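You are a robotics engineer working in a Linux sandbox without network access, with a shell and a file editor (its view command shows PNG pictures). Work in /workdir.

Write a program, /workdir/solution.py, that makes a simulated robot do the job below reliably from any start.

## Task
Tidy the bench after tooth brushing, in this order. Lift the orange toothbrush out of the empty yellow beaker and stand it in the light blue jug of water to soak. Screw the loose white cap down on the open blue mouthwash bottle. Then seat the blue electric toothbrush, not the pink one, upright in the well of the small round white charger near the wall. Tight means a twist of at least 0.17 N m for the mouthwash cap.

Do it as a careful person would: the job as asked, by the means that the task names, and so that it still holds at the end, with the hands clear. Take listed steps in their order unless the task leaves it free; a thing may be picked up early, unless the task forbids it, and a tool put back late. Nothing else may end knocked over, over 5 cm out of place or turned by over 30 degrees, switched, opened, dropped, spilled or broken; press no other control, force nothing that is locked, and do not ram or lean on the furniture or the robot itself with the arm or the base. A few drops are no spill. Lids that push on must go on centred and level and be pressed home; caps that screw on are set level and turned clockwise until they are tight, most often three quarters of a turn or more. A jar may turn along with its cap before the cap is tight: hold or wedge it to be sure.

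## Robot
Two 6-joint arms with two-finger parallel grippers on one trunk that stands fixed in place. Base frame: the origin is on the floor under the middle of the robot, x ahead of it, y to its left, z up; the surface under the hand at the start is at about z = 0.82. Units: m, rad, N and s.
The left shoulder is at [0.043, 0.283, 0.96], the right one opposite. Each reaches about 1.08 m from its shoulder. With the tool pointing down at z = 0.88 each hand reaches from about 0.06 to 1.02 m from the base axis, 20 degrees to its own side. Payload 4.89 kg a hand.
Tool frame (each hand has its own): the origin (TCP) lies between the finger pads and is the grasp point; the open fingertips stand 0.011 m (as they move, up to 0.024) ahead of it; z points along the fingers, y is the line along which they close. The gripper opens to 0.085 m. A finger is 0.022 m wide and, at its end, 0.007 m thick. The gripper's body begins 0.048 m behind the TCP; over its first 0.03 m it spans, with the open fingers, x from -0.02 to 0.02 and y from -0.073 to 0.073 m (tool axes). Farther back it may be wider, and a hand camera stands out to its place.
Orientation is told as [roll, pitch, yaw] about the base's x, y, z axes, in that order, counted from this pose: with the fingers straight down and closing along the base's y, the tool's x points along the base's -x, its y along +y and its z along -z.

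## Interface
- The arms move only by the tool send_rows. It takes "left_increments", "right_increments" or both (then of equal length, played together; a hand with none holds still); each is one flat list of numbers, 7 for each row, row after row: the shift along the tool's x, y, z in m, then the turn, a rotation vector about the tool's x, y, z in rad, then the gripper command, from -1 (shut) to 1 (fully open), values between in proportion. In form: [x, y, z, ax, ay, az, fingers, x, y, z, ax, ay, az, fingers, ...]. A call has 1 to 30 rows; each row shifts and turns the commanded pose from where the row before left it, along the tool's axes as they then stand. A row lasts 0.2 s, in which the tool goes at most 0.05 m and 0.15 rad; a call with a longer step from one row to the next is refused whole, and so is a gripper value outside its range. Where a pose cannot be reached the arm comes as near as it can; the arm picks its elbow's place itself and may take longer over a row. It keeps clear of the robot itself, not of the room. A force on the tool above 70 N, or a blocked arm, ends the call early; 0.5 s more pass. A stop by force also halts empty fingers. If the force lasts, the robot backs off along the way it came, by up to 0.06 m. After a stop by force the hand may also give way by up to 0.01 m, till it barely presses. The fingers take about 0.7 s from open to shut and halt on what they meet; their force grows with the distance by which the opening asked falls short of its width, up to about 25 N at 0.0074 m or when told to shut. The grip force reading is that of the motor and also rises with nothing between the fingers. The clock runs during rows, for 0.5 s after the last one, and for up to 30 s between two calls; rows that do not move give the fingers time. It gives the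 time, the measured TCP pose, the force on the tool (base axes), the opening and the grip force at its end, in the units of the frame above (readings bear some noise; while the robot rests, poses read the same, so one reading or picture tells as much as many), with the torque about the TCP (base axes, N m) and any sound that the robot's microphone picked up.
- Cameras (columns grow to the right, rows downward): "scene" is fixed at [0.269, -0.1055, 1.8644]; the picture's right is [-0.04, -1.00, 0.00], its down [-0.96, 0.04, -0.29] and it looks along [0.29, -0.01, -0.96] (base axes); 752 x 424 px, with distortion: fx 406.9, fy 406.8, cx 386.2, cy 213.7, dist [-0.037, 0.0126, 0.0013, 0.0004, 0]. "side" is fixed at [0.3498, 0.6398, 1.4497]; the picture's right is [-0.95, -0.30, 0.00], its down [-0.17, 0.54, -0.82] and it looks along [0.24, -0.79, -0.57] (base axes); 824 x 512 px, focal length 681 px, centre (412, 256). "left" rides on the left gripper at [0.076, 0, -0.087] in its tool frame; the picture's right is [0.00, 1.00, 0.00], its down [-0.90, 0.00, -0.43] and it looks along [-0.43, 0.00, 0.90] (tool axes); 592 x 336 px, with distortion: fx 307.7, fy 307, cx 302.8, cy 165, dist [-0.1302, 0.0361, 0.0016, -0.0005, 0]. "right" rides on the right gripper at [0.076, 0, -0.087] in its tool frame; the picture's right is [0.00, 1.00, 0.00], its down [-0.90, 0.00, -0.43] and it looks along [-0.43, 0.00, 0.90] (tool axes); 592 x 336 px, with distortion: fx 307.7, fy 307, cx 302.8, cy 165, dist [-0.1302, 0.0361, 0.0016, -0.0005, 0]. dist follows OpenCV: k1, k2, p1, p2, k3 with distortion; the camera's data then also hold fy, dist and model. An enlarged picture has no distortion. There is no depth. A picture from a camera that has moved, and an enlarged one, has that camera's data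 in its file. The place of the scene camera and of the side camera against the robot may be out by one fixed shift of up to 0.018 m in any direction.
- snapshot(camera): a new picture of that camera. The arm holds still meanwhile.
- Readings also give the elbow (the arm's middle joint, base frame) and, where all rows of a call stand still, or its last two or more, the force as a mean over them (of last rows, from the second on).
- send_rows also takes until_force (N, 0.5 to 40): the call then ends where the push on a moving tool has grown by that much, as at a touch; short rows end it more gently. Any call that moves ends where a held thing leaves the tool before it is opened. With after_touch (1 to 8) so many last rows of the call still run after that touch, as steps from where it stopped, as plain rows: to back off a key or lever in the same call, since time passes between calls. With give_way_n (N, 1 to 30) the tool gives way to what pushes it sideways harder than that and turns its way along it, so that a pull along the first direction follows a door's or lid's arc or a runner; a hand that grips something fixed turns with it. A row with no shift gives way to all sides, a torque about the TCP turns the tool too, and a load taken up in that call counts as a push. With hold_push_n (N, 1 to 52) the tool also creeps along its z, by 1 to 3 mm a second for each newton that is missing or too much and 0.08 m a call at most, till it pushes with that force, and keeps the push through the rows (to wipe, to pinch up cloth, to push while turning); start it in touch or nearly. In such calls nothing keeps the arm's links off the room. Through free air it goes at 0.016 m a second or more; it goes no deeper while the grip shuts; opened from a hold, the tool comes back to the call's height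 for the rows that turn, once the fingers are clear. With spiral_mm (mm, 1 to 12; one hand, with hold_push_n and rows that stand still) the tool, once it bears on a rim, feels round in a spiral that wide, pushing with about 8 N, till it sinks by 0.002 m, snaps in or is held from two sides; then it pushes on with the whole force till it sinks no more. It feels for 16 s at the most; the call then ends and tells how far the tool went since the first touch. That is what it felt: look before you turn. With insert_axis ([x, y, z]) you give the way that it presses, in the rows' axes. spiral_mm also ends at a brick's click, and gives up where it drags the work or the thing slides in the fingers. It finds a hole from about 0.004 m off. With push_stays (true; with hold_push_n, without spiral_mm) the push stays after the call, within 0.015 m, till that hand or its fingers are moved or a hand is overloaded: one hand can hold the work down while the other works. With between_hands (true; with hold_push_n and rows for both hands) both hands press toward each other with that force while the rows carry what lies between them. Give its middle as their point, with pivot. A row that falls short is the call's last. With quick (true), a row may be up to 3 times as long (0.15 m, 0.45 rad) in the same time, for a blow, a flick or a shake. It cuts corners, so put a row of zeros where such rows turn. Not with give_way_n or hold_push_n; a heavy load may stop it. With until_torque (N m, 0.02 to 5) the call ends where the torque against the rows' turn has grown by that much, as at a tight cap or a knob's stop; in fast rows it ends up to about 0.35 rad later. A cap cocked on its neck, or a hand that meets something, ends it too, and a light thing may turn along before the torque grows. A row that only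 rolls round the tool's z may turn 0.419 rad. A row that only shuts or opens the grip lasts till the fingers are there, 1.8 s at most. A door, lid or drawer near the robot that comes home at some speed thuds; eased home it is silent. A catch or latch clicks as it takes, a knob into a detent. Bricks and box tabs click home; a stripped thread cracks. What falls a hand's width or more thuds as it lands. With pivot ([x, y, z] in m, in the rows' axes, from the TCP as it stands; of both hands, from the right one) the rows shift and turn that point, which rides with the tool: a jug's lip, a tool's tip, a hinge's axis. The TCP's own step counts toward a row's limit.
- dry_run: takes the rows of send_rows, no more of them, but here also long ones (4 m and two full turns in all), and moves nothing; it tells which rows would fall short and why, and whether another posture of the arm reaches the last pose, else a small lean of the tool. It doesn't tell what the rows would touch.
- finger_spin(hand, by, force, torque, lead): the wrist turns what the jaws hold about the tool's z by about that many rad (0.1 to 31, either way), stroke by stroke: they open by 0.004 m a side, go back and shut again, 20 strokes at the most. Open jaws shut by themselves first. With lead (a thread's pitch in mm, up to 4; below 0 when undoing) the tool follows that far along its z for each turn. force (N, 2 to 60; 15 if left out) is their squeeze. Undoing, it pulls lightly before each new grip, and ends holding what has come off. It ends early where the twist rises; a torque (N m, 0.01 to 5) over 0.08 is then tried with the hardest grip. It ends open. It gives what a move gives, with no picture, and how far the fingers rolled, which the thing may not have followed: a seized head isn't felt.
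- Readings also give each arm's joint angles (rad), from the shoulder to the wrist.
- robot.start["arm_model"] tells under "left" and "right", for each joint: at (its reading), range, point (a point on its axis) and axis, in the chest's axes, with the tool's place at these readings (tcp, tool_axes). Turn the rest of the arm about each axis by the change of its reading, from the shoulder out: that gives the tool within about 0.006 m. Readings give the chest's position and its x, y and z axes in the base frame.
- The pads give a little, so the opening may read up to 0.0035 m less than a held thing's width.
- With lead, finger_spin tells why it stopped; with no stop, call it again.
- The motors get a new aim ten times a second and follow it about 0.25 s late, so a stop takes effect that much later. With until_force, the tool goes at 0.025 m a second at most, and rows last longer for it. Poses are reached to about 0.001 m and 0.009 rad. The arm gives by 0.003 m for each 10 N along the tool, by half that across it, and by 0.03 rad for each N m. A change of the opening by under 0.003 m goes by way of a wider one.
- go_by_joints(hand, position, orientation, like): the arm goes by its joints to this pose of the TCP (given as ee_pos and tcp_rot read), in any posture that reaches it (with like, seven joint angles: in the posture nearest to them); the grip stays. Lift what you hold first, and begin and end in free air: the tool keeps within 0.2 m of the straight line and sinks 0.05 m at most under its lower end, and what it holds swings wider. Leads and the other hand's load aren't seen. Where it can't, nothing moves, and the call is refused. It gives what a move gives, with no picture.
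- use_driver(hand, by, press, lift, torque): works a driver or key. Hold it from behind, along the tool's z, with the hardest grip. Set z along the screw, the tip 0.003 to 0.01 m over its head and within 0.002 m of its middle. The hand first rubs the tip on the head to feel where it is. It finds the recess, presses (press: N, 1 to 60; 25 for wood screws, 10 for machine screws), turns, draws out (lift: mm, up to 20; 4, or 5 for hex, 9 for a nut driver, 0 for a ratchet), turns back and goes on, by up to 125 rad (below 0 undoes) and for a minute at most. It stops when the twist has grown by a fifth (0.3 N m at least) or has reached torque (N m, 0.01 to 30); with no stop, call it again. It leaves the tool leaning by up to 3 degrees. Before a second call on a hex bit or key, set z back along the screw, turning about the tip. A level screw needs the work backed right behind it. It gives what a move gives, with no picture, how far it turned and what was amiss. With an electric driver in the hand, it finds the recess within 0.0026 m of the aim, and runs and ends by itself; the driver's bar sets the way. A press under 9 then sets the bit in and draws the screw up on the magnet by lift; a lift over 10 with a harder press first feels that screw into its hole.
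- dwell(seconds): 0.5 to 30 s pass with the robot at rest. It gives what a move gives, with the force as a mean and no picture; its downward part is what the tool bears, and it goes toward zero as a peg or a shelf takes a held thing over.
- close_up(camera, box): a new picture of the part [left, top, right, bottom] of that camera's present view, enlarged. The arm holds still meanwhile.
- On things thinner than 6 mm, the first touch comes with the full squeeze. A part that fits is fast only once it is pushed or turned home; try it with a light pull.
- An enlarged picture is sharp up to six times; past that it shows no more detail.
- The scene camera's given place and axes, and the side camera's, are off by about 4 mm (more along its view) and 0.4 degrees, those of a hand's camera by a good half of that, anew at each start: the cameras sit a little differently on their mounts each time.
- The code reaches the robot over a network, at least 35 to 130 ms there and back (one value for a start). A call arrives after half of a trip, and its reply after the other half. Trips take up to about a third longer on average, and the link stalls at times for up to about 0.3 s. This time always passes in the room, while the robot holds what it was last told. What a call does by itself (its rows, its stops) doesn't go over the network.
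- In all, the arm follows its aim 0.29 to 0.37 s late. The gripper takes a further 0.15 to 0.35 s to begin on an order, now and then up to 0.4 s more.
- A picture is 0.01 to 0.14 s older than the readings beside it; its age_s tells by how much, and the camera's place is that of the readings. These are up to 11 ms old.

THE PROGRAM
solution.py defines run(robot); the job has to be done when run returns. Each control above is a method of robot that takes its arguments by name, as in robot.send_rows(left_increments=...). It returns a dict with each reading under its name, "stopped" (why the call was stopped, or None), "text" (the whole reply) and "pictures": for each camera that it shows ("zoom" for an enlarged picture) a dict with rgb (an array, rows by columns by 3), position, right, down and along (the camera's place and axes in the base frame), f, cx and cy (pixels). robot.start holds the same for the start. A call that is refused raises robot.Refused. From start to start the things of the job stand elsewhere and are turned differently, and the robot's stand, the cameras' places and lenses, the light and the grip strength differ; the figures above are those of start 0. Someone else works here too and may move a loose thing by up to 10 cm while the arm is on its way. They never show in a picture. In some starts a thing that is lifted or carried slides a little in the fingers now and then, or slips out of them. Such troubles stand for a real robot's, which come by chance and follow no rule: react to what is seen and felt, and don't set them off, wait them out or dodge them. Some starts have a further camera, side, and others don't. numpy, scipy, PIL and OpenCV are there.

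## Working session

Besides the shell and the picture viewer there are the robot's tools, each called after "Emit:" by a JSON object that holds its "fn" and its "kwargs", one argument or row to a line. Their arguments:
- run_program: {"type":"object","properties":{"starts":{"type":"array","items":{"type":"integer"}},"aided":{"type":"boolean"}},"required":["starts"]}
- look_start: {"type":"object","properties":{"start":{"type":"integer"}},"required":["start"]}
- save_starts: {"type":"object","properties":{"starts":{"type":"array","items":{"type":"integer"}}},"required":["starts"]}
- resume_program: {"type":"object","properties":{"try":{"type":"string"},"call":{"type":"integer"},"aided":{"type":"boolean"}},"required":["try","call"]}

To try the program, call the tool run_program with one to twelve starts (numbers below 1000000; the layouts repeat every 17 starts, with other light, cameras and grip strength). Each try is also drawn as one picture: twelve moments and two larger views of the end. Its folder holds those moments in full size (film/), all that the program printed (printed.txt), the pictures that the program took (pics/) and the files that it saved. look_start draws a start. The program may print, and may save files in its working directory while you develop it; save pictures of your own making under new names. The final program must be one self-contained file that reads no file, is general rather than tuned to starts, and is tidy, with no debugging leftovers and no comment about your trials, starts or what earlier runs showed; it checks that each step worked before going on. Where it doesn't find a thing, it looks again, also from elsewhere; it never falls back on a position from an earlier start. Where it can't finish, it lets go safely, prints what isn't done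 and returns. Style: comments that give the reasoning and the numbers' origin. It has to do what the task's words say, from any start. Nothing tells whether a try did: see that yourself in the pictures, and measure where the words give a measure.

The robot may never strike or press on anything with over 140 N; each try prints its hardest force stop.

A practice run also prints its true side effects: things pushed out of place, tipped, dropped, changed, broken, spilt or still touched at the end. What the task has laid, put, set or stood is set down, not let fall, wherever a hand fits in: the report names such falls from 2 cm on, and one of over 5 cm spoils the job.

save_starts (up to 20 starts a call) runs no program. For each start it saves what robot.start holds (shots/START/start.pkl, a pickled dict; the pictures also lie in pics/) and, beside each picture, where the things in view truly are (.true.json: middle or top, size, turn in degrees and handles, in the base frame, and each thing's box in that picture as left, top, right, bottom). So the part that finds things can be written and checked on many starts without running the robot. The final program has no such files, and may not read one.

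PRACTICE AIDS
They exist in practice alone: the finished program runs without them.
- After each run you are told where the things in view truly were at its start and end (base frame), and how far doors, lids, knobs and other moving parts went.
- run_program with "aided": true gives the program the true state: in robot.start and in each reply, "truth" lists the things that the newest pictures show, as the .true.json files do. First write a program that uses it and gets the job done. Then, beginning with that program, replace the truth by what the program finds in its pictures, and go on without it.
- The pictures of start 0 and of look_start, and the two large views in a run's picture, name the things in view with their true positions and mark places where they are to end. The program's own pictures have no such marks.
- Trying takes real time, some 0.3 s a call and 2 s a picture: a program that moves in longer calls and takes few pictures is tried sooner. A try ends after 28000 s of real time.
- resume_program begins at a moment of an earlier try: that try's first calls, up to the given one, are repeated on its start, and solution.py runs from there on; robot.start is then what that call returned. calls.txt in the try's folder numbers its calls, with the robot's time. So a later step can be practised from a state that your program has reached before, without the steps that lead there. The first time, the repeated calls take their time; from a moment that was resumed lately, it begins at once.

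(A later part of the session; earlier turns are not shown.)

```bash
cd /workdir && cat dev/p1_motion.py
```

```text
import contextlib
import functools
import itertools
import re
from typing import NamedTuple

import cv2
import numpy as np
from scipy import ndimage
from scipy.optimize import least_squares
from scipy.sparse.csgraph import dijkstra
from scipy.spatial.distance import cdist
from scipy.spatial.transform import Rotation

# ---------------------------------------------------------------------------
# Geometry. A pose is (x, y, z, yaw, pitch): the fingers always close along a
# level line. Pitch 0 points them down; a positive pitch points them toward the
# heading `yaw` with the camera underneath, a negative one away from it with
# the camera on top.
# ---------------------------------------------------------------------------
deg = np.radians
UP = np.array([0.0, 0.0, 1.0])
FINGERS_DOWN = np.diag([-1.0, 1.0, -1.0])
BENCH = 0.82                                # height of the bench, from the brief
FULL_OPEN = 0.085
CAMERA_AT = np.array([0.076, 0.0, -0.087])  # hand camera in the tool frame
CAMERA_SQUINT = deg(25.5)                   # its view leans this far toward the fingers


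class Trouble(Exception):
    """A step did not go as planned; the message says what was seen or felt."""


def unit(v):
    v = np.asarray(v, float)
    return v / np.linalg.norm(v, axis=-1, keepdims=True)


def turn(axis, angle):
    """Rotation matrix about an axis, or a stack of them for an array of angles."""
    return Rotation.from_rotvec(np.multiply.outer(angle, np.asarray(axis, float))).as_matrix()


def angle_about(axis, a, b):
    """The signed turn about `axis` that takes a to b."""
    def dot(u, v):
        return np.sum(u * v, -1)
    return np.arctan2(dot(np.cross(a, b), axis), dot(a, b) - dot(a, axis) * dot(b, axis))


def wrap(angle):
    return (angle + np.pi) % (2 * np.pi) - np.pi


def heading(angle):
    return np.array([np.cos(angle), np.sin(angle), 0.0])


def bearing(v):
    return np.arctan2(v[1], v[0])


def apart(a, b):
    """Level distance between two places."""
    return float(np.hypot(a[0] - b[0], a[1] - b[1]))


def make_pose(point, yaw, pitch):
    return np.array([*point, yaw, pitch], float)


def tool_axes(pose):
    pose = np.asarray(pose)
    return turn(UP, pose[..., 3]) @ turn([0, 1, 0], -pose[..., 4]) @ FINGERS_DOWN


def shifted(pose, by):
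    return pose + np.concatenate([by, np.zeros_like(by)[..., :2]], -1)


def raised(pose, by):
    return shifted(pose, by * UP)


def backed(pose, by):
    """The pose drawn back along its own fingers."""
    return shifted(pose, -by * tool_axes(pose)[..., 2])


def camera_axes(pose):
    """Columns: the hand picture's right, its down, and the line of sight."""
    return tool_axes(pose) @ turn([0, 1, 0], -CAMERA_SQUINT) @ turn(UP, np.pi / 2)


def view_pose(target, distance, yaw, slant):
    """The hand camera looks at `target`, its view slanted off plumb toward `yaw`."""
    pose = make_pose(target, yaw, slant - CAMERA_SQUINT)
    sight = np.sin(slant) * heading(yaw) - np.cos(slant) * UP
    return shifted(pose, -distance * sight - tool_axes(pose) @ CAMERA_AT)


def dense(way, step, swing):
    """Poses along straight legs through `way`, at most `step` m and `swing` rad apart."""
    out = [way[0]]
    for a, b in zip(way, way[1:]):
        count = max(np.linalg.norm((b - a)[:3]) / step, np.linalg.norm((b - a)[3:]) / swing)
        out.extend(np.linspace(a, b, int(np.ceil(max(count, 1))) + 1)[1:])
    return np.array(out)


# ---------------------------------------------------------------------------
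# Clearance. The robot is a cloud of balls (x, y, z, radius); the things on the
# bench are upright posts (x, y, radius, top).
# ---------------------------------------------------------------------------
ROOMY = 0.04        # a gap beyond which more is no better
ENOUGH = 0.018      # a gap at which a place is as good as one in the open
NARROW = 0.004      # the least gap to pass: a little more than the map's error


def beads(a, b, radius, gap=None):
    count = int(np.linalg.norm(np.subtract(b, a)) / (gap or 0.8 * radius)) + 2
    return np.c_[np.linspace(a, b, count), np.full(count, radius)]


def dots(points):
    """Each point as a cloud of one ball of no size."""
    return np.c_[points, np.zeros(len(points))][:, None]


def fingertip(width):
    """How far the tips stand ahead of the TCP: the linkage swings them forward as it shuts."""
    return np.interp(width, [0.03, 0.04, 0.06, 0.085], [0.024, 0.023, 0.019, 0.011])


@functools.lru_cache
def hand_balls(width):
    """The hand's outline in the tool frame, as measured in side and front views of it."""
    tip, half = fingertip(width), width / 2
    parts = [beads([0, 0, -0.125], [0, 0, -0.2], 0.042),              # body and flange
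             beads([0, -0.022, -0.072], [0, 0.022, -0.072], 0.026),    # palm
             beads([-0.044, 0, -0.098], [-0.044, 0, -0.106], 0.024),   # cable box
             beads([0.04, 0, -0.12], [0.07, 0, -0.105], 0.008, 0.015),  # camera stalk
             [[0.081, 0, -0.098, 0.021]]]                              # camera
    for side in (1, -1):
        for x in (-0.005, 0.005):
            pad, root = [x, side * (half + 0.006), tip - 0.006], [x, side * (half + 0.007), tip - 0.036]
            joint, knuckle = [x, side * (half + 0.022), tip - 0.05], [x, side * 0.058, tip - 0.092]
            parts += [beads(pad, root, 0.007, 0.011), beads(joint, knuckle, 0.012, 0.015),
                      [[x, side * (half + 0.007), tip - 0.048, 0.012]]]
    return np.vstack(parts)


def place(balls, origins, axes):
    """The balls carried to each of a stack of frames."""
    centres = np.einsum('nij,kj->nki', axes, balls[:, :3]) + origins[:, None]
    return np.concatenate([centres, np.broadcast_to(balls[:, 3:], centres.shape[:2] + (1,))], 2)


def nearby(balls, places, radii):
    """Which places come within ROOMY of the box around the balls; the rest need no test."""
    corners = balls.reshape(-1, 4)[:, :places.shape[1]]
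    reach = (radii + balls[..., 3].max() + ROOMY)[:, None]
    return ((places > corners.min(0) - reach) & (places < corners.max(0) + reach)).all(1)


def gap_to_posts(balls, posts):
    posts = np.array(posts, float).reshape(-1, 4)
    x, y, radius, top = posts[nearby(balls, posts[:, :2], posts[:, 2])].T
    side, over = np.hypot(balls[..., :1] - x, balls[..., 1:2] - y) - radius, balls[..., 2:3] - top
    gap = np.where((side > 0) & (over > 0), np.hypot(side, over), np.maximum(side, over))
    return (gap - balls[..., 3:]).min((-1, -2), initial=ROOMY)


def gap_to_balls(balls, others):
    others = others[nearby(balls, others[:, :3], others[:, 3])]
    gaps = cdist(balls.reshape(-1, 4)[:, :3], others[:, :3])
    gaps -= others[:, 3]
    return (gaps.min(1, initial=1).reshape(balls.shape[:-1]) - balls[..., 3]).min(-1, initial=ROOMY)


def clusters(points, cell, least):
    """The groups of at least `least` points whose cells touch, the largest first."""
    if len(points) < least:
        return []
    cells = ((points - points.min(0)) / cell).astype(int)
    filled = np.zeros(cells.max(0) + 1, bool)
    filled[tuple(cells.T)] = True
    labels = ndimage.label(filled, np.ones((3, 3, 3)))[0][tuple(cells.T)]
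    sizes = np.bincount(labels)
    return [points[labels == label] for label in np.argsort(-sizes) if sizes[label] >= least]


class Linkage:
    """One arm's kinematics, from the arm_model that the robot gives."""
    JOINTS = [0, 1, 3, 4, 5, 6]             # the third of the seven readings is a dummy

    def __init__(self, model, chest):
        self.home, self.limits = np.array(model['at'])[self.JOINTS], np.array(model['range'])[self.JOINTS]
        self.points = p = np.array(model['point'])[self.JOINTS] + chest
        self.axes = a = unit(np.array(model['axis'])[self.JOINTS])
        self.tcp = np.array(model['tcp']) + chest
        self.tool = Rotation.from_matrix(np.array(model['tool_axes']).T).as_matrix()
        self.wrist = w = p[4] + a[4] * ((p[5] - p[4]) @ a[4])    # where the last two axes cross
        elbow = p[2] + a[1] * ((p[1] - p[2]) @ a[1])

        def beyond(start, end):             # a joint's housing ends past the crossing of the axes
            return end + 0.018 * unit(end - start)
        # Upper arm and forearm are drawn as wide as the berth that the robot itself gives them.
        self.links = {1: np.vstack([beads(p[1], elbow, 0.1, 0.04), beads(elbow, p[2], 0.1, 0.04)]),
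                      2: beads(p[2], p[3], 0.055),
                      3: beads(beyond(p[4], p[3]), p[4], 0.046),
                      4: np.vstack([beads(beyond(w, p[4]), w, 0.046), beads(p[5], beyond(p[5], w), 0.046)])}

    def balls(self, joints):
        axes, origins, out = np.tile(np.eye(3), (len(joints), 1, 1)), np.zeros((len(joints), 3)), []
        for i in range(5):
            step = turn(self.axes[i], joints[:, i] - self.home[i])
            origins = origins + np.einsum('nij,nj->ni', axes, self.points[i] - step @ self.points[i])
            axes = axes @ step
            if i in self.links:
                out.append(place(self.links[i], origins, axes))
        return np.concatenate(out, 1)

    def solve(self, poses):
        """Joint angles for the poses in the posture of the start, and the room each has to spare."""
        p, a, across = self.points, self.axes, self.axes[1]

        def flat(v, axis):
            return v - np.multiply.outer(v @ axis, axis)
        spin = tool_axes(poses) @ self.tool.T
        # The wrist keeps a fixed offset from the plane of the arm, which gives the first joint.
        wrist = poses[:, :3] + spin @ (self.wrist - self.tcp) - p[0]
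        offset = across @ (self.wrist - p[0]) / np.linalg.norm(flat(wrist, a[0]), axis=1)
        side = np.sign(angle_about(a[0], across, self.wrist - p[0]))
        base = angle_about(a[0], across, wrist) - side * np.arccos(offset.clip(-1, 1))
        undo = turn(a[0], -base)
        wrist, spin = np.einsum('nij,nj->ni', undo, wrist) + p[0], undo @ spin
        # The next three joints are parallel: their sum points the fifth axis square to the tool.
        total = angle_about(across, np.cross(across, a[5]), np.cross(across, spin @ a[5]))
        reach = flat(wrist - turn(across, total) @ (self.wrist - p[4]) - p[1], across)
        upper, fore = flat(p[2] - p[1], across), flat(p[4] - p[2], across)
        bend = angle_about(across, upper, fore)
        cosine = (np.sum(reach ** 2, 1) - upper @ upper - fore @ fore) / (2 * np.sqrt(upper @ upper * (fore @ fore)))
        elbow = np.sign(bend) * np.arccos(cosine.clip(-1, 1)) - bend
        shoulder = angle_about(across, upper + turn(across, elbow) @ fore, reach)
        spin = turn(across, -total) @ spin
        fifth = angle_about(a[4], a[5], spin @ a[5])
        sixth = angle_about(a[5], a[4], turn(a[4], -fifth) @ spin @ a[4])
        joints = self.home + np.c_[base, shoulder, elbow * np.sign(across @ a[2]),
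                                   (total - shoulder - elbow) * np.sign(across @ a[3]), fifth, sixth]
        middle = self.limits.mean(1)
        joints = wrap(joints - middle) + middle
        # Stay off the stops and off the singular postures: wrist over the base, fifth
        # joint straight, elbow straight. An angle counts as it would 0.3 m from its joint.
        stops = np.minimum(joints - self.limits[:, 0], self.limits[:, 1] - joints).min(1)
        angle = np.min([stops - 0.1, 0.75 - np.abs(offset), np.abs(np.sin(joints[:, 4])) - 0.22], 0)
        stretch = np.linalg.norm(upper) + np.linalg.norm(fore) - np.linalg.norm(reach, axis=1)
        return joints, np.minimum(0.3 * angle, stretch - 0.005)

    def unwound(self, poses):
        """The poses with their yaw counted as the wrist rolls, so that no turn between them passes its stop."""
        rolled = (self.solve(poses)[0] - self.home)[:, [0, 5]] @ (self.axes[[0, 5]] @ UP)
        rolled += bearing(self.tool[:, 1]) - np.pi / 2
        return np.c_[poses[:, :3], rolled + wrap(poses[:, 3] - rolled), poses[:, 4]]


class Room:
    """What stands where: a map of the bench, and named posts for the things of the job."""
    CELL, CORNER, SHAPE = 0.006, np.array([0.05, -0.84, BENCH]), (195, 281, 70)
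    MAST = (-0.02, 0.0, 0.06, 2.0)          # the robot's own camera mast

    def __init__(self):
        self.posts, self.points = {}, np.zeros((0, 3))
        self.wall, self.distance = np.inf, np.ones((1, 1, 1))

    def reset(self, points):
        """Begin anew with the points of a survey; the farthest of them lie on the wall."""
        self.posts, self.points = {}, points
        self.wall = np.median(points[points[:, 0] > np.percentile(points[:, 0], 99.5) - 0.04, 0])

    def stand(self, thing, spot):
        self.posts[thing.name] = [(*spot[:2], *post) for post in thing.outline]

    def lay(self, rod, line):
        self.posts[rod.name] = [(x, y, r, z + r) for x, y, z, r in line.balls(rod)]

    def chart(self):
        """Map the points that belong to no named post; all that lies under a point counts as solid."""
        posts = [post for group in self.posts.values() for post in group]
        gaps = np.concatenate([gap_to_posts(dots(part), posts) for part in np.array_split(self.points, 30)])
        # Matching smears a thing's edge by up to 0.012 m, and raises the bench a little beside it.
        points = self.points[gaps > np.where(self.points[:, 2] < BENCH + 0.03, 0.03, 0.012)]
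        # The stray points that are left come in specks of half the size of a brush head at most.
        self.points = points = np.vstack(clusters(points, 0.006, 60))
        cells = np.round((points - self.CORNER) / self.CELL).astype(int)
        cells = cells[((cells >= 0) & (cells < self.SHAPE)).all(1)]
        tops = np.full(self.SHAPE[:2], -1)
        np.maximum.at(tops, tuple(cells[:, :2].T), cells[:, 2])
        # The nearest solid cell lies in a cell's own layer or in one below.
        layers = np.arange(self.SHAPE[2], dtype=np.float32)
        level = np.dstack([cv2.distanceTransform(np.uint8(tops < z), cv2.DIST_L2, cv2.DIST_MASK_PRECISE) for z in layers])
        self.distance = self.CELL * np.dstack([np.hypot(level[..., :int(z) + 1], z - layers[:int(z) + 1]).min(2) for z in layers])

    def gap(self, balls, skip=()):
        cells = np.moveaxis((balls[..., :3] - self.CORNER) / self.CELL, -1, 0)
        gap = (ndimage.map_coordinates(self.distance, cells, order=1, mode='nearest') - balls[..., 3]).min(-1)
        posts = [post for name, group in self.posts.items() if name not in skip for post in group]
        gap = np.minimum(gap, gap_to_posts(balls, [self.MAST, *posts]))
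        if 'bench' not in skip:
            # The bench's height is known far better than the places of the things.
            gap = np.minimum(gap, (balls[..., 2] - balls[..., 3]).min(-1) - BENCH + 0.015)
        # The shelf stands 0.12 m out from the wall, its underside 0.43 m above the bench. It is
        # drawn larger, since the wall's points are the farthest seen and lie up to 0.012 m too deep.
        to_wall = self.wall - balls[..., 0]
        to_shelf = np.hypot((to_wall - 0.135).clip(0), (BENCH + 0.425 - balls[..., 2]).clip(0))
        return np.minimum(gap, (np.minimum(to_wall, to_shelf) - balls[..., 3]).min(-1))


# ---------------------------------------------------------------------------
# Motion
# ---------------------------------------------------------------------------
class Link:
    """The line to the robot, with its newest readings."""

    def __init__(self, robot):
        self.robot, self.readings = robot, robot.start

    def call(self, name, **arguments):
        try:
            reply = getattr(self.robot, name)(**arguments)
        except self.robot.Refused as refusal:
            raise Trouble(f'{name} was refused: {refusal}') from refusal
        if 'left_ee_pos' in reply:
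            self.readings = reply
        #DBG
        if reply.get('stopped'): print('   stopped:', reply['stopped'][:150])
        note_truth(reply); watch(self)
        #END
        return reply


class Arm:
    def __init__(self, name, link, room):
        self.name, self.link, self.room = name, link, room
        start = link.robot.start
        self.linkage = Linkage(start['arm_model'][name], np.array(start['chest position']))
        self.asked = FULL_OPEN      # the opening last commanded
        self.load = None            # balls of the held thing in the tool frame
        self.other = None
        self.mount = np.zeros(6)    # the camera's shift and turn off its stated place
        self.tint = None            # the bench's colour in this camera
        self.side = 1 if name == 'left' else -1

    def read(self, what):
        return np.array(self.link.readings[f'{self.name}_{what}'], float)

    @property
    def width(self):
        return float(self.read('width'))

    @property
    def axes(self):
        return Rotation.from_euler('xyz', self.read('tcp_rot')).as_matrix() @ FINGERS_DOWN

    @property
    def pose(self):
        _, closing, along = self.axes.T
        yaw = bearing(closing) - np.pi / 2
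        return make_pose(self.read('ee_pos'), wrap(yaw), np.arctan2(along @ heading(yaw), -along[2]))

    def to_tool(self, point):
        return (np.asarray(point) - self.read('ee_pos')) @ self.axes

    def to_base(self, point):
        return self.read('ee_pos') + np.asarray(point) @ self.axes.T

    # ----- planning -----
    def body(self, poses, width):
        """Balls of the arm and hand at each pose, and the room that the arm itself leaves there."""
        joints, spare = self.linkage.solve(poses)
        hand = place(hand_balls(width), poses[:, :3], tool_axes(poses))
        base = self.linkage.points[0]
        room = np.minimum(spare, gap_to_posts(hand, [(*base[:2], 0.1, base[2] + 0.08)]))
        return np.concatenate([self.linkage.balls(joints), hand], 1), room

    @functools.lru_cache
    def body_at(self, pose, width):
        return self.body(np.array([pose]), width)[0][0]

    @property
    def balls(self):
        """The arm as it stands."""
        return self.body_at(tuple(self.pose), self.width)

    def bear(self, balls):
        """Note that the hand holds a thing that fills these balls now."""
        self.load = np.c_[self.to_tool(balls[:, :3]), balls[:, 3]]

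    def carried(self, poses):
        """Balls of the held thing at each pose; none for an empty hand."""
        return place(np.zeros((0, 4)) if self.load is None else self.load, poses[:, :3], tool_axes(poses))

    def gaps(self, poses, width=None, skip=(), other=None):
        """Least distance at each pose to the room and to the other arm; below 0 where out of reach."""
        balls, room = self.body(poses, width or self.asked or self.width)
        gap = np.minimum(room, self.room.gap(balls, skip))
        if self.load is not None and 'load' not in skip:
            gap = np.minimum(gap, self.room.gap(self.carried(poses), (*skip, 'bench')))
        if 'arm' not in skip:
            # The other arm's place is known exactly, and the balls of both are drawn generously.
            if other is None:
                other = np.vstack([self.other.balls, *self.other.carried(self.other.pose[None])])
            gap = np.minimum(gap, gap_to_balls(np.concatenate([balls, self.carried(poses)], 1), other) + 0.006)
        return gap

    def entry_gaps(self, poses, *details, **options):
        """Least gap on the last 0.06 m to each pose, along the fingers."""
        return np.min([self.gaps(backed(poses, by), *details, **options) for by in (0, 0.03, 0.06)], 0)

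    def route(self, goal, narrow):
        """A way from here to the goal as (pose, least gap on the leg to it) for each leg, or None.

        The stations are the two ends, each also drawn back, drawn in and lifted. A leg
        costs its length, and more the narrower it is. It is taken to be as roomy as its
        stations till the cheapest way uses it; only then is it tested.
        """
        ends = np.array([self.pose, goal])
        offsets = itertools.product((0, 0.06), (0, 0.08, 0.18), (0, 0.04, 0.1, 0.17, 0.25, 0.33))
        inward = unit((self.linkage.points[0] - ends[:, :3]) * [1, 1, 0])
        stations = self.linkage.unwound(np.vstack([shifted(backed(ends, back), drawn * inward + rise * UP)
                                                   for back, drawn, rise in offsets]))
        # Half way, high up and well within reach, the hand can make any turn.
        hub = make_pose([0.47, np.clip(ends[:, 1].mean(), -0.35, 0.35), 1.25], *stations[:2, 3:].mean(0))
        stations = np.vstack([stations, hub])
        room = self.gaps(stations)
        least = np.full((len(stations), 1), narrow)
        least[0] = min(narrow, room[0] - 0.002)         # it may begin as narrow as the arm now stands
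        gaps, tested = np.minimum.outer(room, room), set()
        lengths = np.linalg.norm((stations[:, None] - stations) * [1, 1, 1, 0.12, 0.12], axis=2) + 0.02
        while len(tested) < 120:
            costs = np.where(gaps >= least, lengths * (1 + ((ROOMY - gaps) / 0.012).clip(0) ** 3), np.inf)
            before, path = dijkstra(costs, indices=0, return_predecessors=True)[1], [1]
            if before[1] < 0:
                break
            while path[0]:
                path.insert(0, before[path[0]])
            legs = list(zip(path, path[1:]))
            if tested.issuperset(legs):
                balked = self.balks(stations[path])
                if balked is None:
                    return [(stations[b], gaps[a, b]) for a, b in legs]
                gaps[legs[balked]] = -np.inf
            for a, b in set(legs) - tested:
                gaps[a, b] = self.gaps(dense(stations[[a, b]], 0.015, 0.1)).min()
                tested.add((a, b))
        return None

    def balks(self, way):
        """The number of the first leg on which the robot itself says that it would fall short, or None."""
        count = 30 // (len(way) - 1)
        poses = np.vstack([np.linspace(a, b, count + 1)[1:] for a, b in zip(way, way[1:])])
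        text = self.send(self.rows(poses), 'dry_run')['text']
        short = re.search(r'fall short: row (\d+)', text)
        #DBG
        if short: print('   balks', text[:60], text[text.index('('):][:70])
        #END
        return short and (int(short[1]) - 1) // count

    # ----- moving -----
    def rows(self, poses):
        """The steps from the measured pose through the poses, each along the tool's axes as they then stand."""
        point, axes, rows = self.read('ee_pos'), self.axes, []
        for pose, new in zip(poses, tool_axes(poses)):
            rows.append([*(pose[:3] - point) @ axes, *Rotation.from_matrix(axes.T @ new).as_rotvec()])
            point, axes = pose[:3], new
        return rows

    def send(self, rows, control='send_rows', **options):
        grip = 2 * self.asked / FULL_OPEN - 1
        flat = [float(value) for row in rows for value in (*row, grip)]
        return self.link.call(control, **{f'{self.name}_increments': flat}, **options)

    def follow(self, way, step=0.04, swing=0.13, **options):
        """Play straight legs from the present pose through `way`; returns why it stopped, if it did."""
        poses = dense([make_pose(self.pose[:3], way[0][3] + wrap(self.pose[3] - way[0][3]), self.pose[4]), *way],
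                      step, swing)[1:]
        # A call drifts by up to a hundredth of its length, but starts from the measured pose. Of 12 steps,
        # or 29 tiny ones, that is little against the gap that set the step. A still row lets the arm settle.
        count = 12 if step > 0.005 else 29
        for first in range(0, len(poses), count):
            part = poses[first:first + count]
            stopped = self.send(self.rows(part) + [np.zeros(6)], **options)['stopped']
            if stopped or self.miss(part[-1]) > 0.008:
                return stopped or 'it fell short'
        return None

    def miss(self, pose):
        """How far the hand is off a pose, a turn counting as it would 0.15 m from the TCP."""
        twist = Rotation.from_matrix(self.axes.T @ tool_axes(pose)).magnitude()
        return max(np.linalg.norm(pose[:3] - self.pose[:3]), 0.15 * twist)

    def move(self, *way, **options):
        stopped = self.follow(way, **options)
        if stopped:
            raise Trouble(f'the {self.name} arm did not arrive: {stopped}')

    def settle(self, pose, within=0.0008):
        """Long moves land 1 to 2 mm off, short ones 0.5 mm: creep onto the pose."""
        for _ in range(3):
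            if self.miss(pose) < within:
                break
            self.move(pose)

    def try_travel(self, goal, narrow=NARROW):
        """Go to the goal if there is a clear way; says whether there was."""
        legs = self.route(goal, narrow)
        #DBG
        print(f'   {self.name} travel to', np.round(goal[:3], 3), np.degrees(goal[3:]).round(), 'gaps', legs and [round(float(g), 3) for _, g in legs], 't', self.link.readings['t'])
        #END
        for station, gap in legs or []:
            # Slow down where it is narrow, and with a load.
            step = np.clip(gap + 0.008, 0.012, 0.04 if self.load is None else 0.025)
            way = dense([self.linkage.unwound(self.pose[None])[0], station], step, 3.3 * step)
            self.move(*way[1:], step=1.1 * step, swing=3.6 * step)
        return bool(legs)

    def travel(self, goal):
        self.travel_to_best(goal[None], np.zeros(1))

    def travel_to_best(self, poses, scores, narrow=NARROW):
        """Go to the best of the poses to which there is a way, if need be once the other arm has made room."""
        for _ in range(2):
            left = np.array(scores, float)
            for _ in range(8):
                best = int(np.argmax(left))
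                if left[best] == -np.inf:
                    break
                if self.try_travel(poses[best], narrow):
                    return best
                # What blocks the way to one pose blocks that to its neighbours too.
                left[(np.linalg.norm((poses - poses[best])[:, :3], axis=1) < 0.1)
                     & (np.abs(wrap(poses[:, 3] - poses[best, 3])) < 0.4)] = -np.inf
            if self.other.load is not None or self.other.parked or not self.other.try_travel(self.other.berth):
                break
        raise Trouble(f'there is no clear way for the {self.name} arm')

    @property
    def berth(self):
        """High up and out to its own side, clear of the bench and of the other arm's work."""
        return make_pose([0.35, 0.6 * self.side, 1.2], 0, 0)

    @property
    def parked(self):
        return self.miss(self.berth) < 0.01

    def park(self):
        if not self.parked:
            self.asked = FULL_OPEN
            self.travel(self.berth)

    def rise(self):
        """Straight up: the one way that is safe when the map is out of date."""
        way = np.array([raised(self.pose, by) for by in np.arange(0, 0.16, 0.01)])
        gaps = self.gaps(way)
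        free = np.logical_and.accumulate((gaps > min(ROOMY / 2, gaps[0] - 0.002)) & (way[:, 2] < 1.2))
        if free[1]:
            self.move(way[free][-1], step=0.02)

    def set_fingers(self, width):
        self.asked = width
        self.send([np.zeros(6)] * 2)
        return self.width

    def feel_down(self, depth, force):
        """Sink by up to `depth` till the push grows by `force`; says whether it did.

        A stop takes effect 0.3 s late, so rows of 1.2 mm overshoot by under 2 mm.
        """
        return self.follow([raised(self.pose, -depth)], step=0.0012, until_force=force)
```

```bash
cd /workdir && cat dev/dbg.py dev/p1b_things.py dev/p3_sight.py dev/x6.py tools/kin.py
```

```text
#DBG
import pickle, time
LOG=[];SCORES={};TRUTH={}
def dump():
    pickle.dump(LOG,open('log.pkl','wb'))
def note_truth(reply):
    for t in reply.get('truth') or []:
        n,size=t['name'],t.get('size',[0])
        if n=='mouthwash cap' and max(size)>.034 or n=='mouthwash bottle' and max(size)>.13: continue
        if n=='electric toothbrush':
            if 'pink' not in TRUTH and round(t['centre'][1]*1000)%10==5: TRUTH['pink']=t
            if 'pink' in TRUTH and np.linalg.norm(np.subtract(t['centre'],TRUTH['pink']['centre']))<.01: continue
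        TRUTH[n]=t
def truth(n):
    t=TRUTH.get({'jug':'jug','bottle':'mouthwash bottle','cap':'mouthwash cap','charger':'toothbrush charger well','orange toothbrush':'toothbrush'}.get(n,n))
    return t and (t.get('centre',t.get('top')),t.get('yaw'),t.get('tilt'))
WATCH={}
def watch(link):
    for arm,w in WATCH.items():
        t=truth(w[0])
        if t and arm.asked==0 and link.readings.get('truth') is not None:
            p=arm.to_tool(t[0])
            if w[1] is None: w[1]=p
            if np.linalg.norm(p-w[1])>.004:
                print('  SLID',w[0],((p-w[1])*1000).round(1),'t',link.readings['t'],'w',arm.width,t); w[1]=p
np.set_printoptions(precision=4,suppress=True,linewidth=160)
#END


# ---------------------------------------------------------------------------
# The things of the job. Sizes are measured off close pictures of them. Hues are
# in degrees, in pictures balanced so that the bench comes out grey.
# ---------------------------------------------------------------------------
class Colour(NamedTuple):
    hue: float
    spread: float       # half way to the nearest hue on the bench that is not meant
    vivid: float        # least saturation

    @property
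    def paled(self):
        """Gloss pales a face that is turned to the light; once a thing is found, such faces count too."""
        return self._replace(vivid=0.6 * self.vivid)


class Disc(NamedTuple):
    """A round thing, known by one level circle on it."""
    name: str
    radius: float
    height: float
    shade: str          # the circle's inside against its outside: 'light', 'dark' or 'colour'
    colour: Colour      # None for white or grey
    outline: tuple      # (radius, top) of the posts that cover the thing


class Rod(NamedTuple):
    """A brush. Its foot is the end that it is to stand on; it is gripped near the other."""
    name: str
    colour: Colour
    radius: float
    length: float
    coloured: tuple     # the stretch that has the colour, counted from the foot
    widths: tuple       # (distance from the foot, width of the colour there)
    grip: float         # from the foot
    opening: float      # of the fingers as they come and go
    angles: tuple       # between fingers and brush, the best first
    lean: float         # away from the hand as it is let go


JUG = Disc('jug', 0.0495, BENCH + 0.15, 'colour', Colour(203, 12, 0.14), ((0.052, BENCH + 0.15), (0.09, BENCH + 0.13)))
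MOUTH = Disc('bottle', 0.0105, BENCH + 0.108, 'dark', Colour(194, 10, 0.3), ((0.022, BENCH + 0.08), (0.015, BENCH + 0.112)))
CAP = Disc('cap', 0.015, BENCH + 0.018, 'light', None, ((0.015, BENCH + 0.018),))
CUP = CAP._replace(radius=0.0125, shade='dark')         # the cap upside down
WELL = Disc('charger', 0.0168, BENCH + 0.04, 'dark', None, ((0.04, BENCH + 0.055),))
ORANGE = Rod('orange toothbrush', Colour(29, 8, 0.52), radius=0.006, length=0.182, coloured=(0.025, 0.182),
             widths=((0, 0.003), (0.024, 0.003), (0.028, 0.006), (0.076, 0.007), (0.086, 0.012), (0.094, 0.005),
                     (0.117, 0.005), (0.123, 0.013), (0.182, 0.011)),
             grip=0.157, opening=0.04, angles=(45, 60, 75), lean=6)
ELECTRIC = Rod('electric toothbrush', Colour(214, 9, 0.22), radius=0.0143, length=0.243, coloured=(0, 0.155),
               widths=((0, 0.027), (0.11, 0.029), (0.148, 0.022), (0.158, 0), (0.217, 0), (0.222, 0.008), (0.243, 0.008)),
               grip=0.138, opening=0.044, angles=(48, 58, 42), lean=0)


# ---------------------------------------------------------------------------
# Looking
# ---------------------------------------------------------------------------
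HEADINGS = deg(np.arange(-180, 180, 15))


class Sight:
    """Takes the cameras where they see, and keeps the room's map up to date."""

    def __init__(self, link, room, arms):
        self.link, self.room, self.arms = link, room, arms
        self.spots = {}             # for each thing, where it may be, the likeliest first

    def picture(self, arm, spot=None, extent=None):
        """A picture from where the arm stands, enlarged on `extent` around `spot` if that is given."""
        box, balls = None, np.vstack([arm.balls, arm.other.balls])
        if spot is not None:
            lens, eye = self.link.robot.start['pictures'][arm.name], arm.to_base(CAMERA_AT)
            balls = balls[np.linalg.norm(balls[:, :3] - eye, axis=1) < np.linalg.norm(spot - eye)]
            local = (spot - eye) @ camera_axes(arm.pose)
            flat = local[:2] / local[2]
            middle = [lens['cx'], lens['cy']] + lens['f'] * flat * (1 + lens['dist'][0] * flat @ flat)
            size = np.array(lens['rgb'].shape[1::-1])
            # Enlarging shows no more detail past six times.
            half = size * max(1.15 * lens['f'] * extent / local[2] / size[1], 1 / 12)
            if half[1] < size[1] / 2.5:
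                middle = middle.clip(half, size - half)
                box = np.round([*(middle - half), *(middle + half)]).astype(int).tolist()
        if box:
            picture = self.link.call('close_up', camera=arm.name, box=box)['pictures']['zoom']
        else:
            picture = self.link.call('snapshot', camera=arm.name)['pictures'][arm.name]
        #DBG
        LOG.append(dict(arm=arm.name, picture=picture, balls=balls, spot=spot, pose=arm.pose, mount=arm.mount, tint=arm.tint, truth=dict(TRUTH), by=[f.name for f in __import__('traceback').extract_stack()[-5:-1]], t=self.link.readings['t']))
        #END
        return View(picture, arm, balls)

    # ----- the whole bench -----
    def sweep(self, arm):
        """Two rows of views over the arm's half of the bench, and two with the hand turned."""
        def shot(x, y, z, yaw, slant):
            arm.travel(view_pose(np.array([x, y * arm.side, z]), 0, deg(yaw), deg(slant)))
            return self.picture(arm)
        arm.other.park()
        arm.park()
        # From 0.5 m up, a row over the front of the bench and one over its middle see all
        # of it, up to the wall. Steps of 0.08 m keep neighbours alike enough to match.
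        stations = np.arange(0.48, -0.01, -0.08)
        front = [shot(0.3, y, 1.33, 0, 22) for y in stations]
        back = [shot(0.58, y, 1.33, 0, 33) for y in stations[::-1]]
        turned = [shot(0.45, y, 1.28, yaw * arm.side, 15) for y, yaw in ((0.4, -70), (0.15, 70))]
        return front, back, turned

    def survey(self, things):
        """Look over the whole bench, find the things roughly, and map the rest."""
        views, points = [], []
        for arm in self.arms[::-1]:
            front, back, turned = self.sweep(arm)
            if arm.tint is None:
                arm.tint, arm.mount = bench_tint(front), calibrate(front[1::2] + turned)
            views += front[::2] + back[::2] + turned
            points += [surface_points(front), surface_points(back)]
        points = np.vstack(points)
        self.room.reset(points)

        def solid(disc, spot):      # a true disc has points at its own height, and few above
            heights = points[np.hypot(*(points - spot)[:, :2].T) < disc.radius + 0.008, 2] - disc.height
            return np.sum(np.abs(heights) < 0.007) > max(50, np.sum(heights > 0.02))
        whole = np.array([0.65, 0.0]), (0.45, 0.7)
        for thing in things:
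            if isinstance(thing, Disc):
                spots = [spot for spot in find_discs(views, thing, *whole) if solid(thing, spot)][:3]
                if spots:
                    self.room.stand(thing, spots[0])
            else:
                line = find_rod(views, thing, *whole, 0.004, self.blue_things())
                spots = [] if line is None else [line.at(np.mean(thing.coloured))]
            self.spots[thing.name] = spots
            #DBG
            print('  survey', thing.name, [(s.round(3).tolist(), SCORES.get(tuple(s))) for s in self.spots[thing.name]], truth(thing.name))
            #END
        self.room.chart()
        #DBG
        print('  wall', self.room.wall); LOG.append(dict(points=points.astype(np.float32)))
        #END

    def blue_things(self):
        """The posts of the things whose colour is near that of the electric brush."""
        return [post for disc in (JUG, MOUTH) for post in self.room.posts.get(disc.name, [])[:1]]

    def known(self, thing):
        if not self.spots.get(thing.name):
            raise Trouble(f'the {thing.name} is not to be seen')
        return self.spots[thing.name][0]

    def nearest_arm(self, thing):
        return self.arms[int(self.known(thing)[1] < 0)]

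    # ----- one thing -----
    def approach(self, arm, thing, spot, radius, distance, wish):
        """Aim the camera at the spot from about that distance, with a clear view of `radius` around it.

        `wish` scores the lines of sight: 1 outweighs a narrow place, or a view that is half hidden.
        """
        arm.asked = FULL_OPEN
        choices = np.array(list(itertools.product(distance + np.array([0, 0.06, 0.13, 0.22]), HEADINGS,
                                                  deg([4, 14, 24, 34, 44, 56, 68]))))
        poses = np.array([view_pose(spot, *choice) for choice in choices])
        gaps = arm.gaps(poses)
        ranges, poses, gaps = (part[gaps > ENOUGH] for part in (choices[:, :1], poses, gaps))
        sights = camera_axes(poses)[:, :, 2]
        rim = spot + turn(UP, HEADINGS[::4]) @ [radius, 0, 0]
        rays = np.linspace(rim, (spot - ranges * sights)[:, None], 50, axis=2)[:, :, 5:-7]
        rays = np.concatenate([rays, np.zeros_like(rays[..., :1])], -1)
        hidden = np.minimum(self.room.gap(rays, (thing.name, 'bench')), gap_to_balls(rays, arm.other.balls)) < NARROW
        scores = wish(sights) - 2 * hidden.mean(1) + 20 * gaps.clip(max=0.03) - 1.5 * (ranges[:, 0] - distance)
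        scores -= 0.03 * np.abs(wrap(poses[:, 3] - arm.pose[3])) + 0.1 * np.linalg.norm(poses[:, :3] - arm.pose[:3], axis=1)
        # A mere look is not worth a narrow passage.
        arm.travel_to_best(poses, scores, narrow=0.012)

    @staticmethod
    def new_side(spot, slant, earlier):
        """The wish for a view slanted so many degrees off plumb, and well away from the earlier ones."""
        def wish(sights):
            between = [np.arccos((sights @ unit(spot - view.position)).clip(-1, 1)) for view in earlier]
            return (-0.4 * np.abs(np.arccos(-sights[:, 2]) - deg(slant))
                    - sum(3 * (deg(1.3 * slant) - angle).clip(0) for angle in between))
        return wish

    def spot_disc(self, arm, disc, guess):
        """The disc as seen from where the arm stands: the view, and its centre or None.

        It is first sought where it was, then as far off as someone may have moved it.
        """
        disc = disc._replace(height=guess[2])
        for extent in (0.012, 0.115):
            view = self.picture(arm, guess, disc.radius + extent)
            for spot in find_discs([view], disc, guess, extent)[:2]:
                if extent > 0.1 or apart(spot, guess) > 0.008:
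                    view = self.picture(arm, spot, disc.radius + 0.012)
                centre = fit_disc(view, disc, spot)
                if centre is not None:
                    return view, centre
        return view, None

    def disc(self, arm, disc):
        """The disc's centre, from two enlarged pictures taken from different sides."""
        for rank, guess in enumerate(self.spots.get(disc.name, [])):
            tried, sightings = [], []
            for _ in range(2 if rank else 4):
                self.approach(arm, disc, guess, disc.radius, 0.2 + 2 * disc.radius,
                              self.new_side(guess, 8 if disc is JUG else 20, tried))
                view, centre = self.spot_disc(arm, disc, guess)
                tried.append(view)
                if centre is None:
                    continue
                for other_view, other_centre in sightings:
                    spot, miss = crossing([other_view, view], [other_centre, centre])
                    #DBG
                    print('  disc', disc.name, arm.name, spot, 'miss', round(miss * 1000, 2), truth(disc.name))
                    #END
                    if miss < 0.001 + disc.radius / 30 and abs(spot[2] - disc.height) < 0.003 + disc.radius / 4:
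                        return self.note(disc, spot)
                sightings.append((view, centre))
                guess = centre
        raise Trouble(f'the {disc.name} is not to be seen')

    def note(self, disc, spot):
        self.spots[disc.name] = [spot]
        self.room.stand(disc, spot)
        return spot

    def disc_moved(self, arm, disc, tried):
        """Whether the disc has left its place, or None if the hand does not see it; the view joins `tried`."""
        known = self.known(disc)
        view, centre = self.spot_disc(arm, disc, known)
        tried.append(view)
        #DBG
        print('  stays', disc.name, centre, known, truth(disc.name))
        #END
        if centre is None:
            return None
        # One slanting view is good to about 2 mm.
        moved = apart(centre, known) > 0.003 + disc.radius / 10
        if moved:
            self.note(disc, centre)
        return moved

    def other_sees_moved(self, arm, disc):
        """The same for the other hand, which looks past this one, if need be from three sides."""
        known, tried, moved = self.known(disc), [], None
        while moved is None and len(tried) < 3:
            self.approach(arm.other, disc, known, disc.radius, 0.25, self.new_side(known, 25, tried))
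            moved = self.disc_moved(arm.other, disc, tried)
        return moved

    def rod_stays(self, arm, rod, line):
        """Whether the brush is still where it was. If the hand about to grip it doubts that, the other looks too."""
        ends = line.at(rod.coloured)

        def confirms(view):
            normal = mid_plane(view, rod.colour, rod.radius, *ends, 0.008)
            #DBG
            print('  stays', rod.name, normal is not None and (ends - view.position) @ normal, slide_rod([view], rod, line)[0].foot - line.foot, truth(rod.name))
            #END
            return (normal is not None and np.abs((ends - view.position) @ normal).max() < 0.004
                    and np.linalg.norm(slide_rod([view], rod, line)[0].foot - line.foot) < 0.01)
        own = self.picture(arm)
        if confirms(own):
            return True
        self.approach(arm.other, rod, ends.mean(0), 0.02, 0.3, self.new_side(ends.mean(0), 40, [own]))
        stays = confirms(self.picture(arm.other))
        arm.other.park()
        return stays

    def rod(self, arm, rod):
        """Where a brush stands or lies, from three sides whose views agree."""
        guess, views = self.known(rod), []
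        while len(views) < 6:
            self.approach(arm, rod, guess + 0.02 * UP, 0.005, 0.28, self.new_side(guess, 40, views[-3:]))
            views.append(self.picture(arm))
            for pair in itertools.combinations(views[-4:-1], 2):
                line = locate_rod([*pair, views[-1]], rod, guess, self.blue_things())
                if line:
                    #DBG
                    print('  rod', rod.name, line.at([0, rod.length / 2, rod.length]).ravel(), truth(rod.name))
                    #END
                    self.spots[rod.name] = [line.at(np.mean(rod.coloured))]
                    self.room.lay(rod, line)
                    self.room.chart()
                    return line
        raise Trouble(f'the {rod.name} is not to be seen')

    def rim_shows(self, arm, disc, rod):
        """Whether the brush's colour shows inside the disc's rim, seen from above."""
        rim = self.known(disc)
        self.approach(arm, disc, rim, disc.radius, 0.3, self.new_side(rim, 4, []))
        view, grid = self.picture(arm, rim, disc.radius + 0.02), Grid(rim, disc.radius, 0.001)
        inside = np.linalg.norm(grid.point(*np.indices(grid.size)) - rim, axis=2) < disc.radius
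        area = np.sum(view.on(grid, view.shows(rod.colour.paled))[inside]) * grid.cell ** 2
        #DBG
        print('  in rim', round(area * 1e6), truth(rod.name))
        #END
        return area > np.pi * rod.radius ** 2 / 2       # even end on, it shows twice as much

    def rod_at_hand(self, arm, rod, line):
        """Where a brush is that should be on `line`, at the hand: it can slide and pivot between the pads.

        The hand's own camera looks along those pads and cannot tell, so the other hand looks from the side.
        """
        closing, middle, own, tried = arm.axes[:, 1], line.at(np.mean(rod.coloured)), self.picture(arm), []
        for _ in range(3):
            self.approach(arm.other, rod, middle, 0.02, 0.3,
                          lambda sights: 1.5 * np.abs(sights @ closing) + self.new_side(middle, 20, tried)(sights))
            tried.append(self.picture(arm.other, middle, 0.13))
            for pivot in deg([0, 25, -25, 50, -50]):
                axis = turn(closing, pivot) @ line.axis
                found = fit_rod([own, tried[-1]], rod, Line(line.at(rod.grip) + rod.grip * axis, axis), 0.045)
                # Whatever else has the colour does not pass between the pads.
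                if found and np.linalg.norm(np.cross(found.foot - line.at(rod.grip), found.axis)) < 0.018:
                    found = slide_rod(tried[-1:], rod, found, rod.radius / 2)[0]
                    #DBG
                    print('  held', rod.name, 'foot moved', (found.foot - line.foot) * 1000, 'turned', np.degrees(angle_about(closing, line.axis, found.axis)).round(1), 'mid', found.at(rod.length / 2), truth(rod.name))
                    #END
                    return found
        raise Trouble(f'the {rod.name} is not to be seen at the hand')


def run_(robot):
    job = Job(robot); job.survey(); S = job.sight
    arm = S.nearest_arm(CAP); arm.other.park()
    place = S.disc(arm, CAP)
    job.tip_cap(arm, top_grips(place), place, (FLAT,)); yaw = arm.pose[3]
    S.picture(arm); print('SIDE', truth('cap'), np.degrees(yaw))
    job.recover()
    with reporting('survey'): job.survey()
    spot = np.array([*truth('cap')[0][:2], CAP.height]); print('SIDE', truth('cap'))
    S.note(CAP, spot); S.room.chart(); tried = []
    for slant in (4, 20, 20, 20):
        S.approach(arm, CAP, spot, .015, .23, S.new_side(spot, slant, tried))
        tried.append(S.picture(arm, spot, .03))
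    for d in (CAP, CUP):
        with reporting('expected'): print('FALSE', S.disc(arm, d))
    S.note(CAP, spot)
    job.tip_cap(arm, top_grips(spot, yaws=[yaw, yaw + np.pi]), place, (SIDE,))
    S.picture(arm); print('FLAT', truth('cap'))
    for d in (CAP, CUP):
        with reporting('not ' + d.shade): spot = S.disc(arm, d); print('IS', d.shade, spot)
    job.tip_cap(arm, top_grips(spot), place, (FLAT, SIDE))
    S.picture(arm); print('FLAT', truth('cap'))
    for d in (CAP, CUP):
        with reporting('not ' + d.shade): spot = S.disc(arm, d); print('IS', d.shade, spot)
"""kin.py N...: the job's planning on saved maps, with a robot that does as told and eyes that are never wrong"""
exec(open('/workdir/tools/off2.py').read())
import io,contextlib,types
class Fake:
    Refused=KeyError
    def __init__(s,n): s.start=pickle.load(open(f'/workdir/shots/{n}/start.pkl','rb'));s.r=dict(s.start);s.calls=0;s.strokes=0
    def send_rows(s,**k):
        a='left' if 'left_increments' in k else 'right';rows=np.reshape(k[a+'_increments'],(-1,7));s.calls+=1;s.r=r=dict(s.r,stopped=None,text='')
        p=np.array(r[a+'_ee_pos']);R=Rotation.from_euler('xyz',r[a+'_tcp_rot']).as_matrix()@FINGERS_DOWN
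        assert len(rows)<=30 and np.linalg.norm(rows[:,:3],axis=1).max()<=.05 and np.linalg.norm(rows[:,3:6],axis=1).max()<=.15
        for row in rows: p=p+R@row[:3];R=R@Rotation.from_rotvec(row[3:6]).as_matrix()
        r[a+'_ee_pos']=p;r[a+'_tcp_rot']=Rotation.from_matrix(R@FINGERS_DOWN).as_euler('xyz');r['t']=round(r['t']+.2*len(rows)+.5,1)
        w=(rows[-1,6]+1)/2*.085
        r[a+'_width']=w if w>0 else r[a+'_width'] if s.shut.get(a) else {40:.012 if R[2,2]>-.95 else .0295,44:.027,70:.0435,55:.0435,45:.0295}[round(r[a+'_width']*1000)];s.shut[a]=w<=0
        if 'until_torque' in k:
            s.strokes+=1
            if s.strokes==5: r['stopped']='torque';r[a+'_torque']=[0,0,.5]
        if k.get('until_force')==5: r['stopped']='force'
        if 'spiral_mm' in k: r[a+'_ee_pos']=p-[0,0,.011]
        return r
    shut={}
    def dry_run(s,**k): return dict(text='')
    def dwell(s,**k): return s.r
def feel(self,depth,force): self.move(raised(self.pose,-(depth-(.004 if depth<.01 else .018))));return 'touch'
Arm.feel_down=feel
Sight.picture=lambda self,arm,*a:types.SimpleNamespace(position=arm.to_base(CAMERA_AT))
Sight.spot_disc=lambda self,arm,disc,guess:(self.picture(arm),guess)
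Sight.rod_stays=lambda *a:True
_seen=[]
Sight.rim_shows=lambda self,arm,disc,rod:(self.approach(arm,disc,self.known(disc),disc.radius,.3,self.new_side(self.known(disc),4,[])),rod.name in self.room.posts)[1]
Job.probe=lambda *a:0
def locate_rod(views,rod,guess,shun):
    c=np.array(truth(rod.name)[0]);return Line(c+[0,-.091,-.004],np.array([0,-1.,0])) if rod is ORANGE else Line(c-[0,0,.1215],-UP)
fit_rod=lambda v,rod,line,r:line
slide_rod=lambda v,rod,line,*a:(line,1)
def setup(n):
    d=pickle.load(open(f'/workdir/out/sv{n}.pkl','rb'));TRUTH.clear();TRUTH.update(d['truth']);rb=Fake(n);rb.shut={};job=Job(rb)
    job.room.reset(d['points'].astype(float));job.sight.spots=d['spots'];rb.capy=d['spots']['cap'][0][1]-.08
    WATCH.clear();job.sight.spots[ORANGE.name]=[np.array(truth(ORANGE.name)[0])+[0,.012,0]]
    for t in (JUG,MOUTH,CAP,WELL): job.room.stand(t,d['spots'][t.name][0])
    job.room.chart();return job,rb
if __name__=='__main__':
  for n in [int(a) for a in sys.argv[1:] if a.isdigit()]:
    job,rb=setup(n);o=io.StringIO();res=[]
    for step in (job.soak_brush,job.cap_bottle,job.dock_brush):
        if any(a.isalpha() for a in sys.argv[1:]) and step.__name__.split('_')[0] not in sys.argv: continue
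        t=time.process_time();o2=io.StringIO()
        try:
            with contextlib.redirect_stdout(o2): step()
            r='ok'
        except Trouble as e:
            r='TROUBLE '+str(e)
            job.openings={};WATCH.clear()
            for a in job.arms: a.load=None;put(job,a,make_pose([.35,.6*a.side,1.2],0,0));rb.r=job.link.readings
        s=o2.getvalue();o.write(s);g=[float(x) for m in re.findall(r'gaps \[(.*?)\]',s) for x in m.split(',')]
        res.append(f"{step.__name__[:4]} {r} {time.process_time()-t:.0f}s min {min(g,default=0)} noroute {s.count('gaps None')}")
    print(n,' | '.join(res),'t',rb.r['t'],'calls',rb.calls,flush=True);open(f'/workdir/out/kin{n}.txt','w').write(o.getvalue())
```

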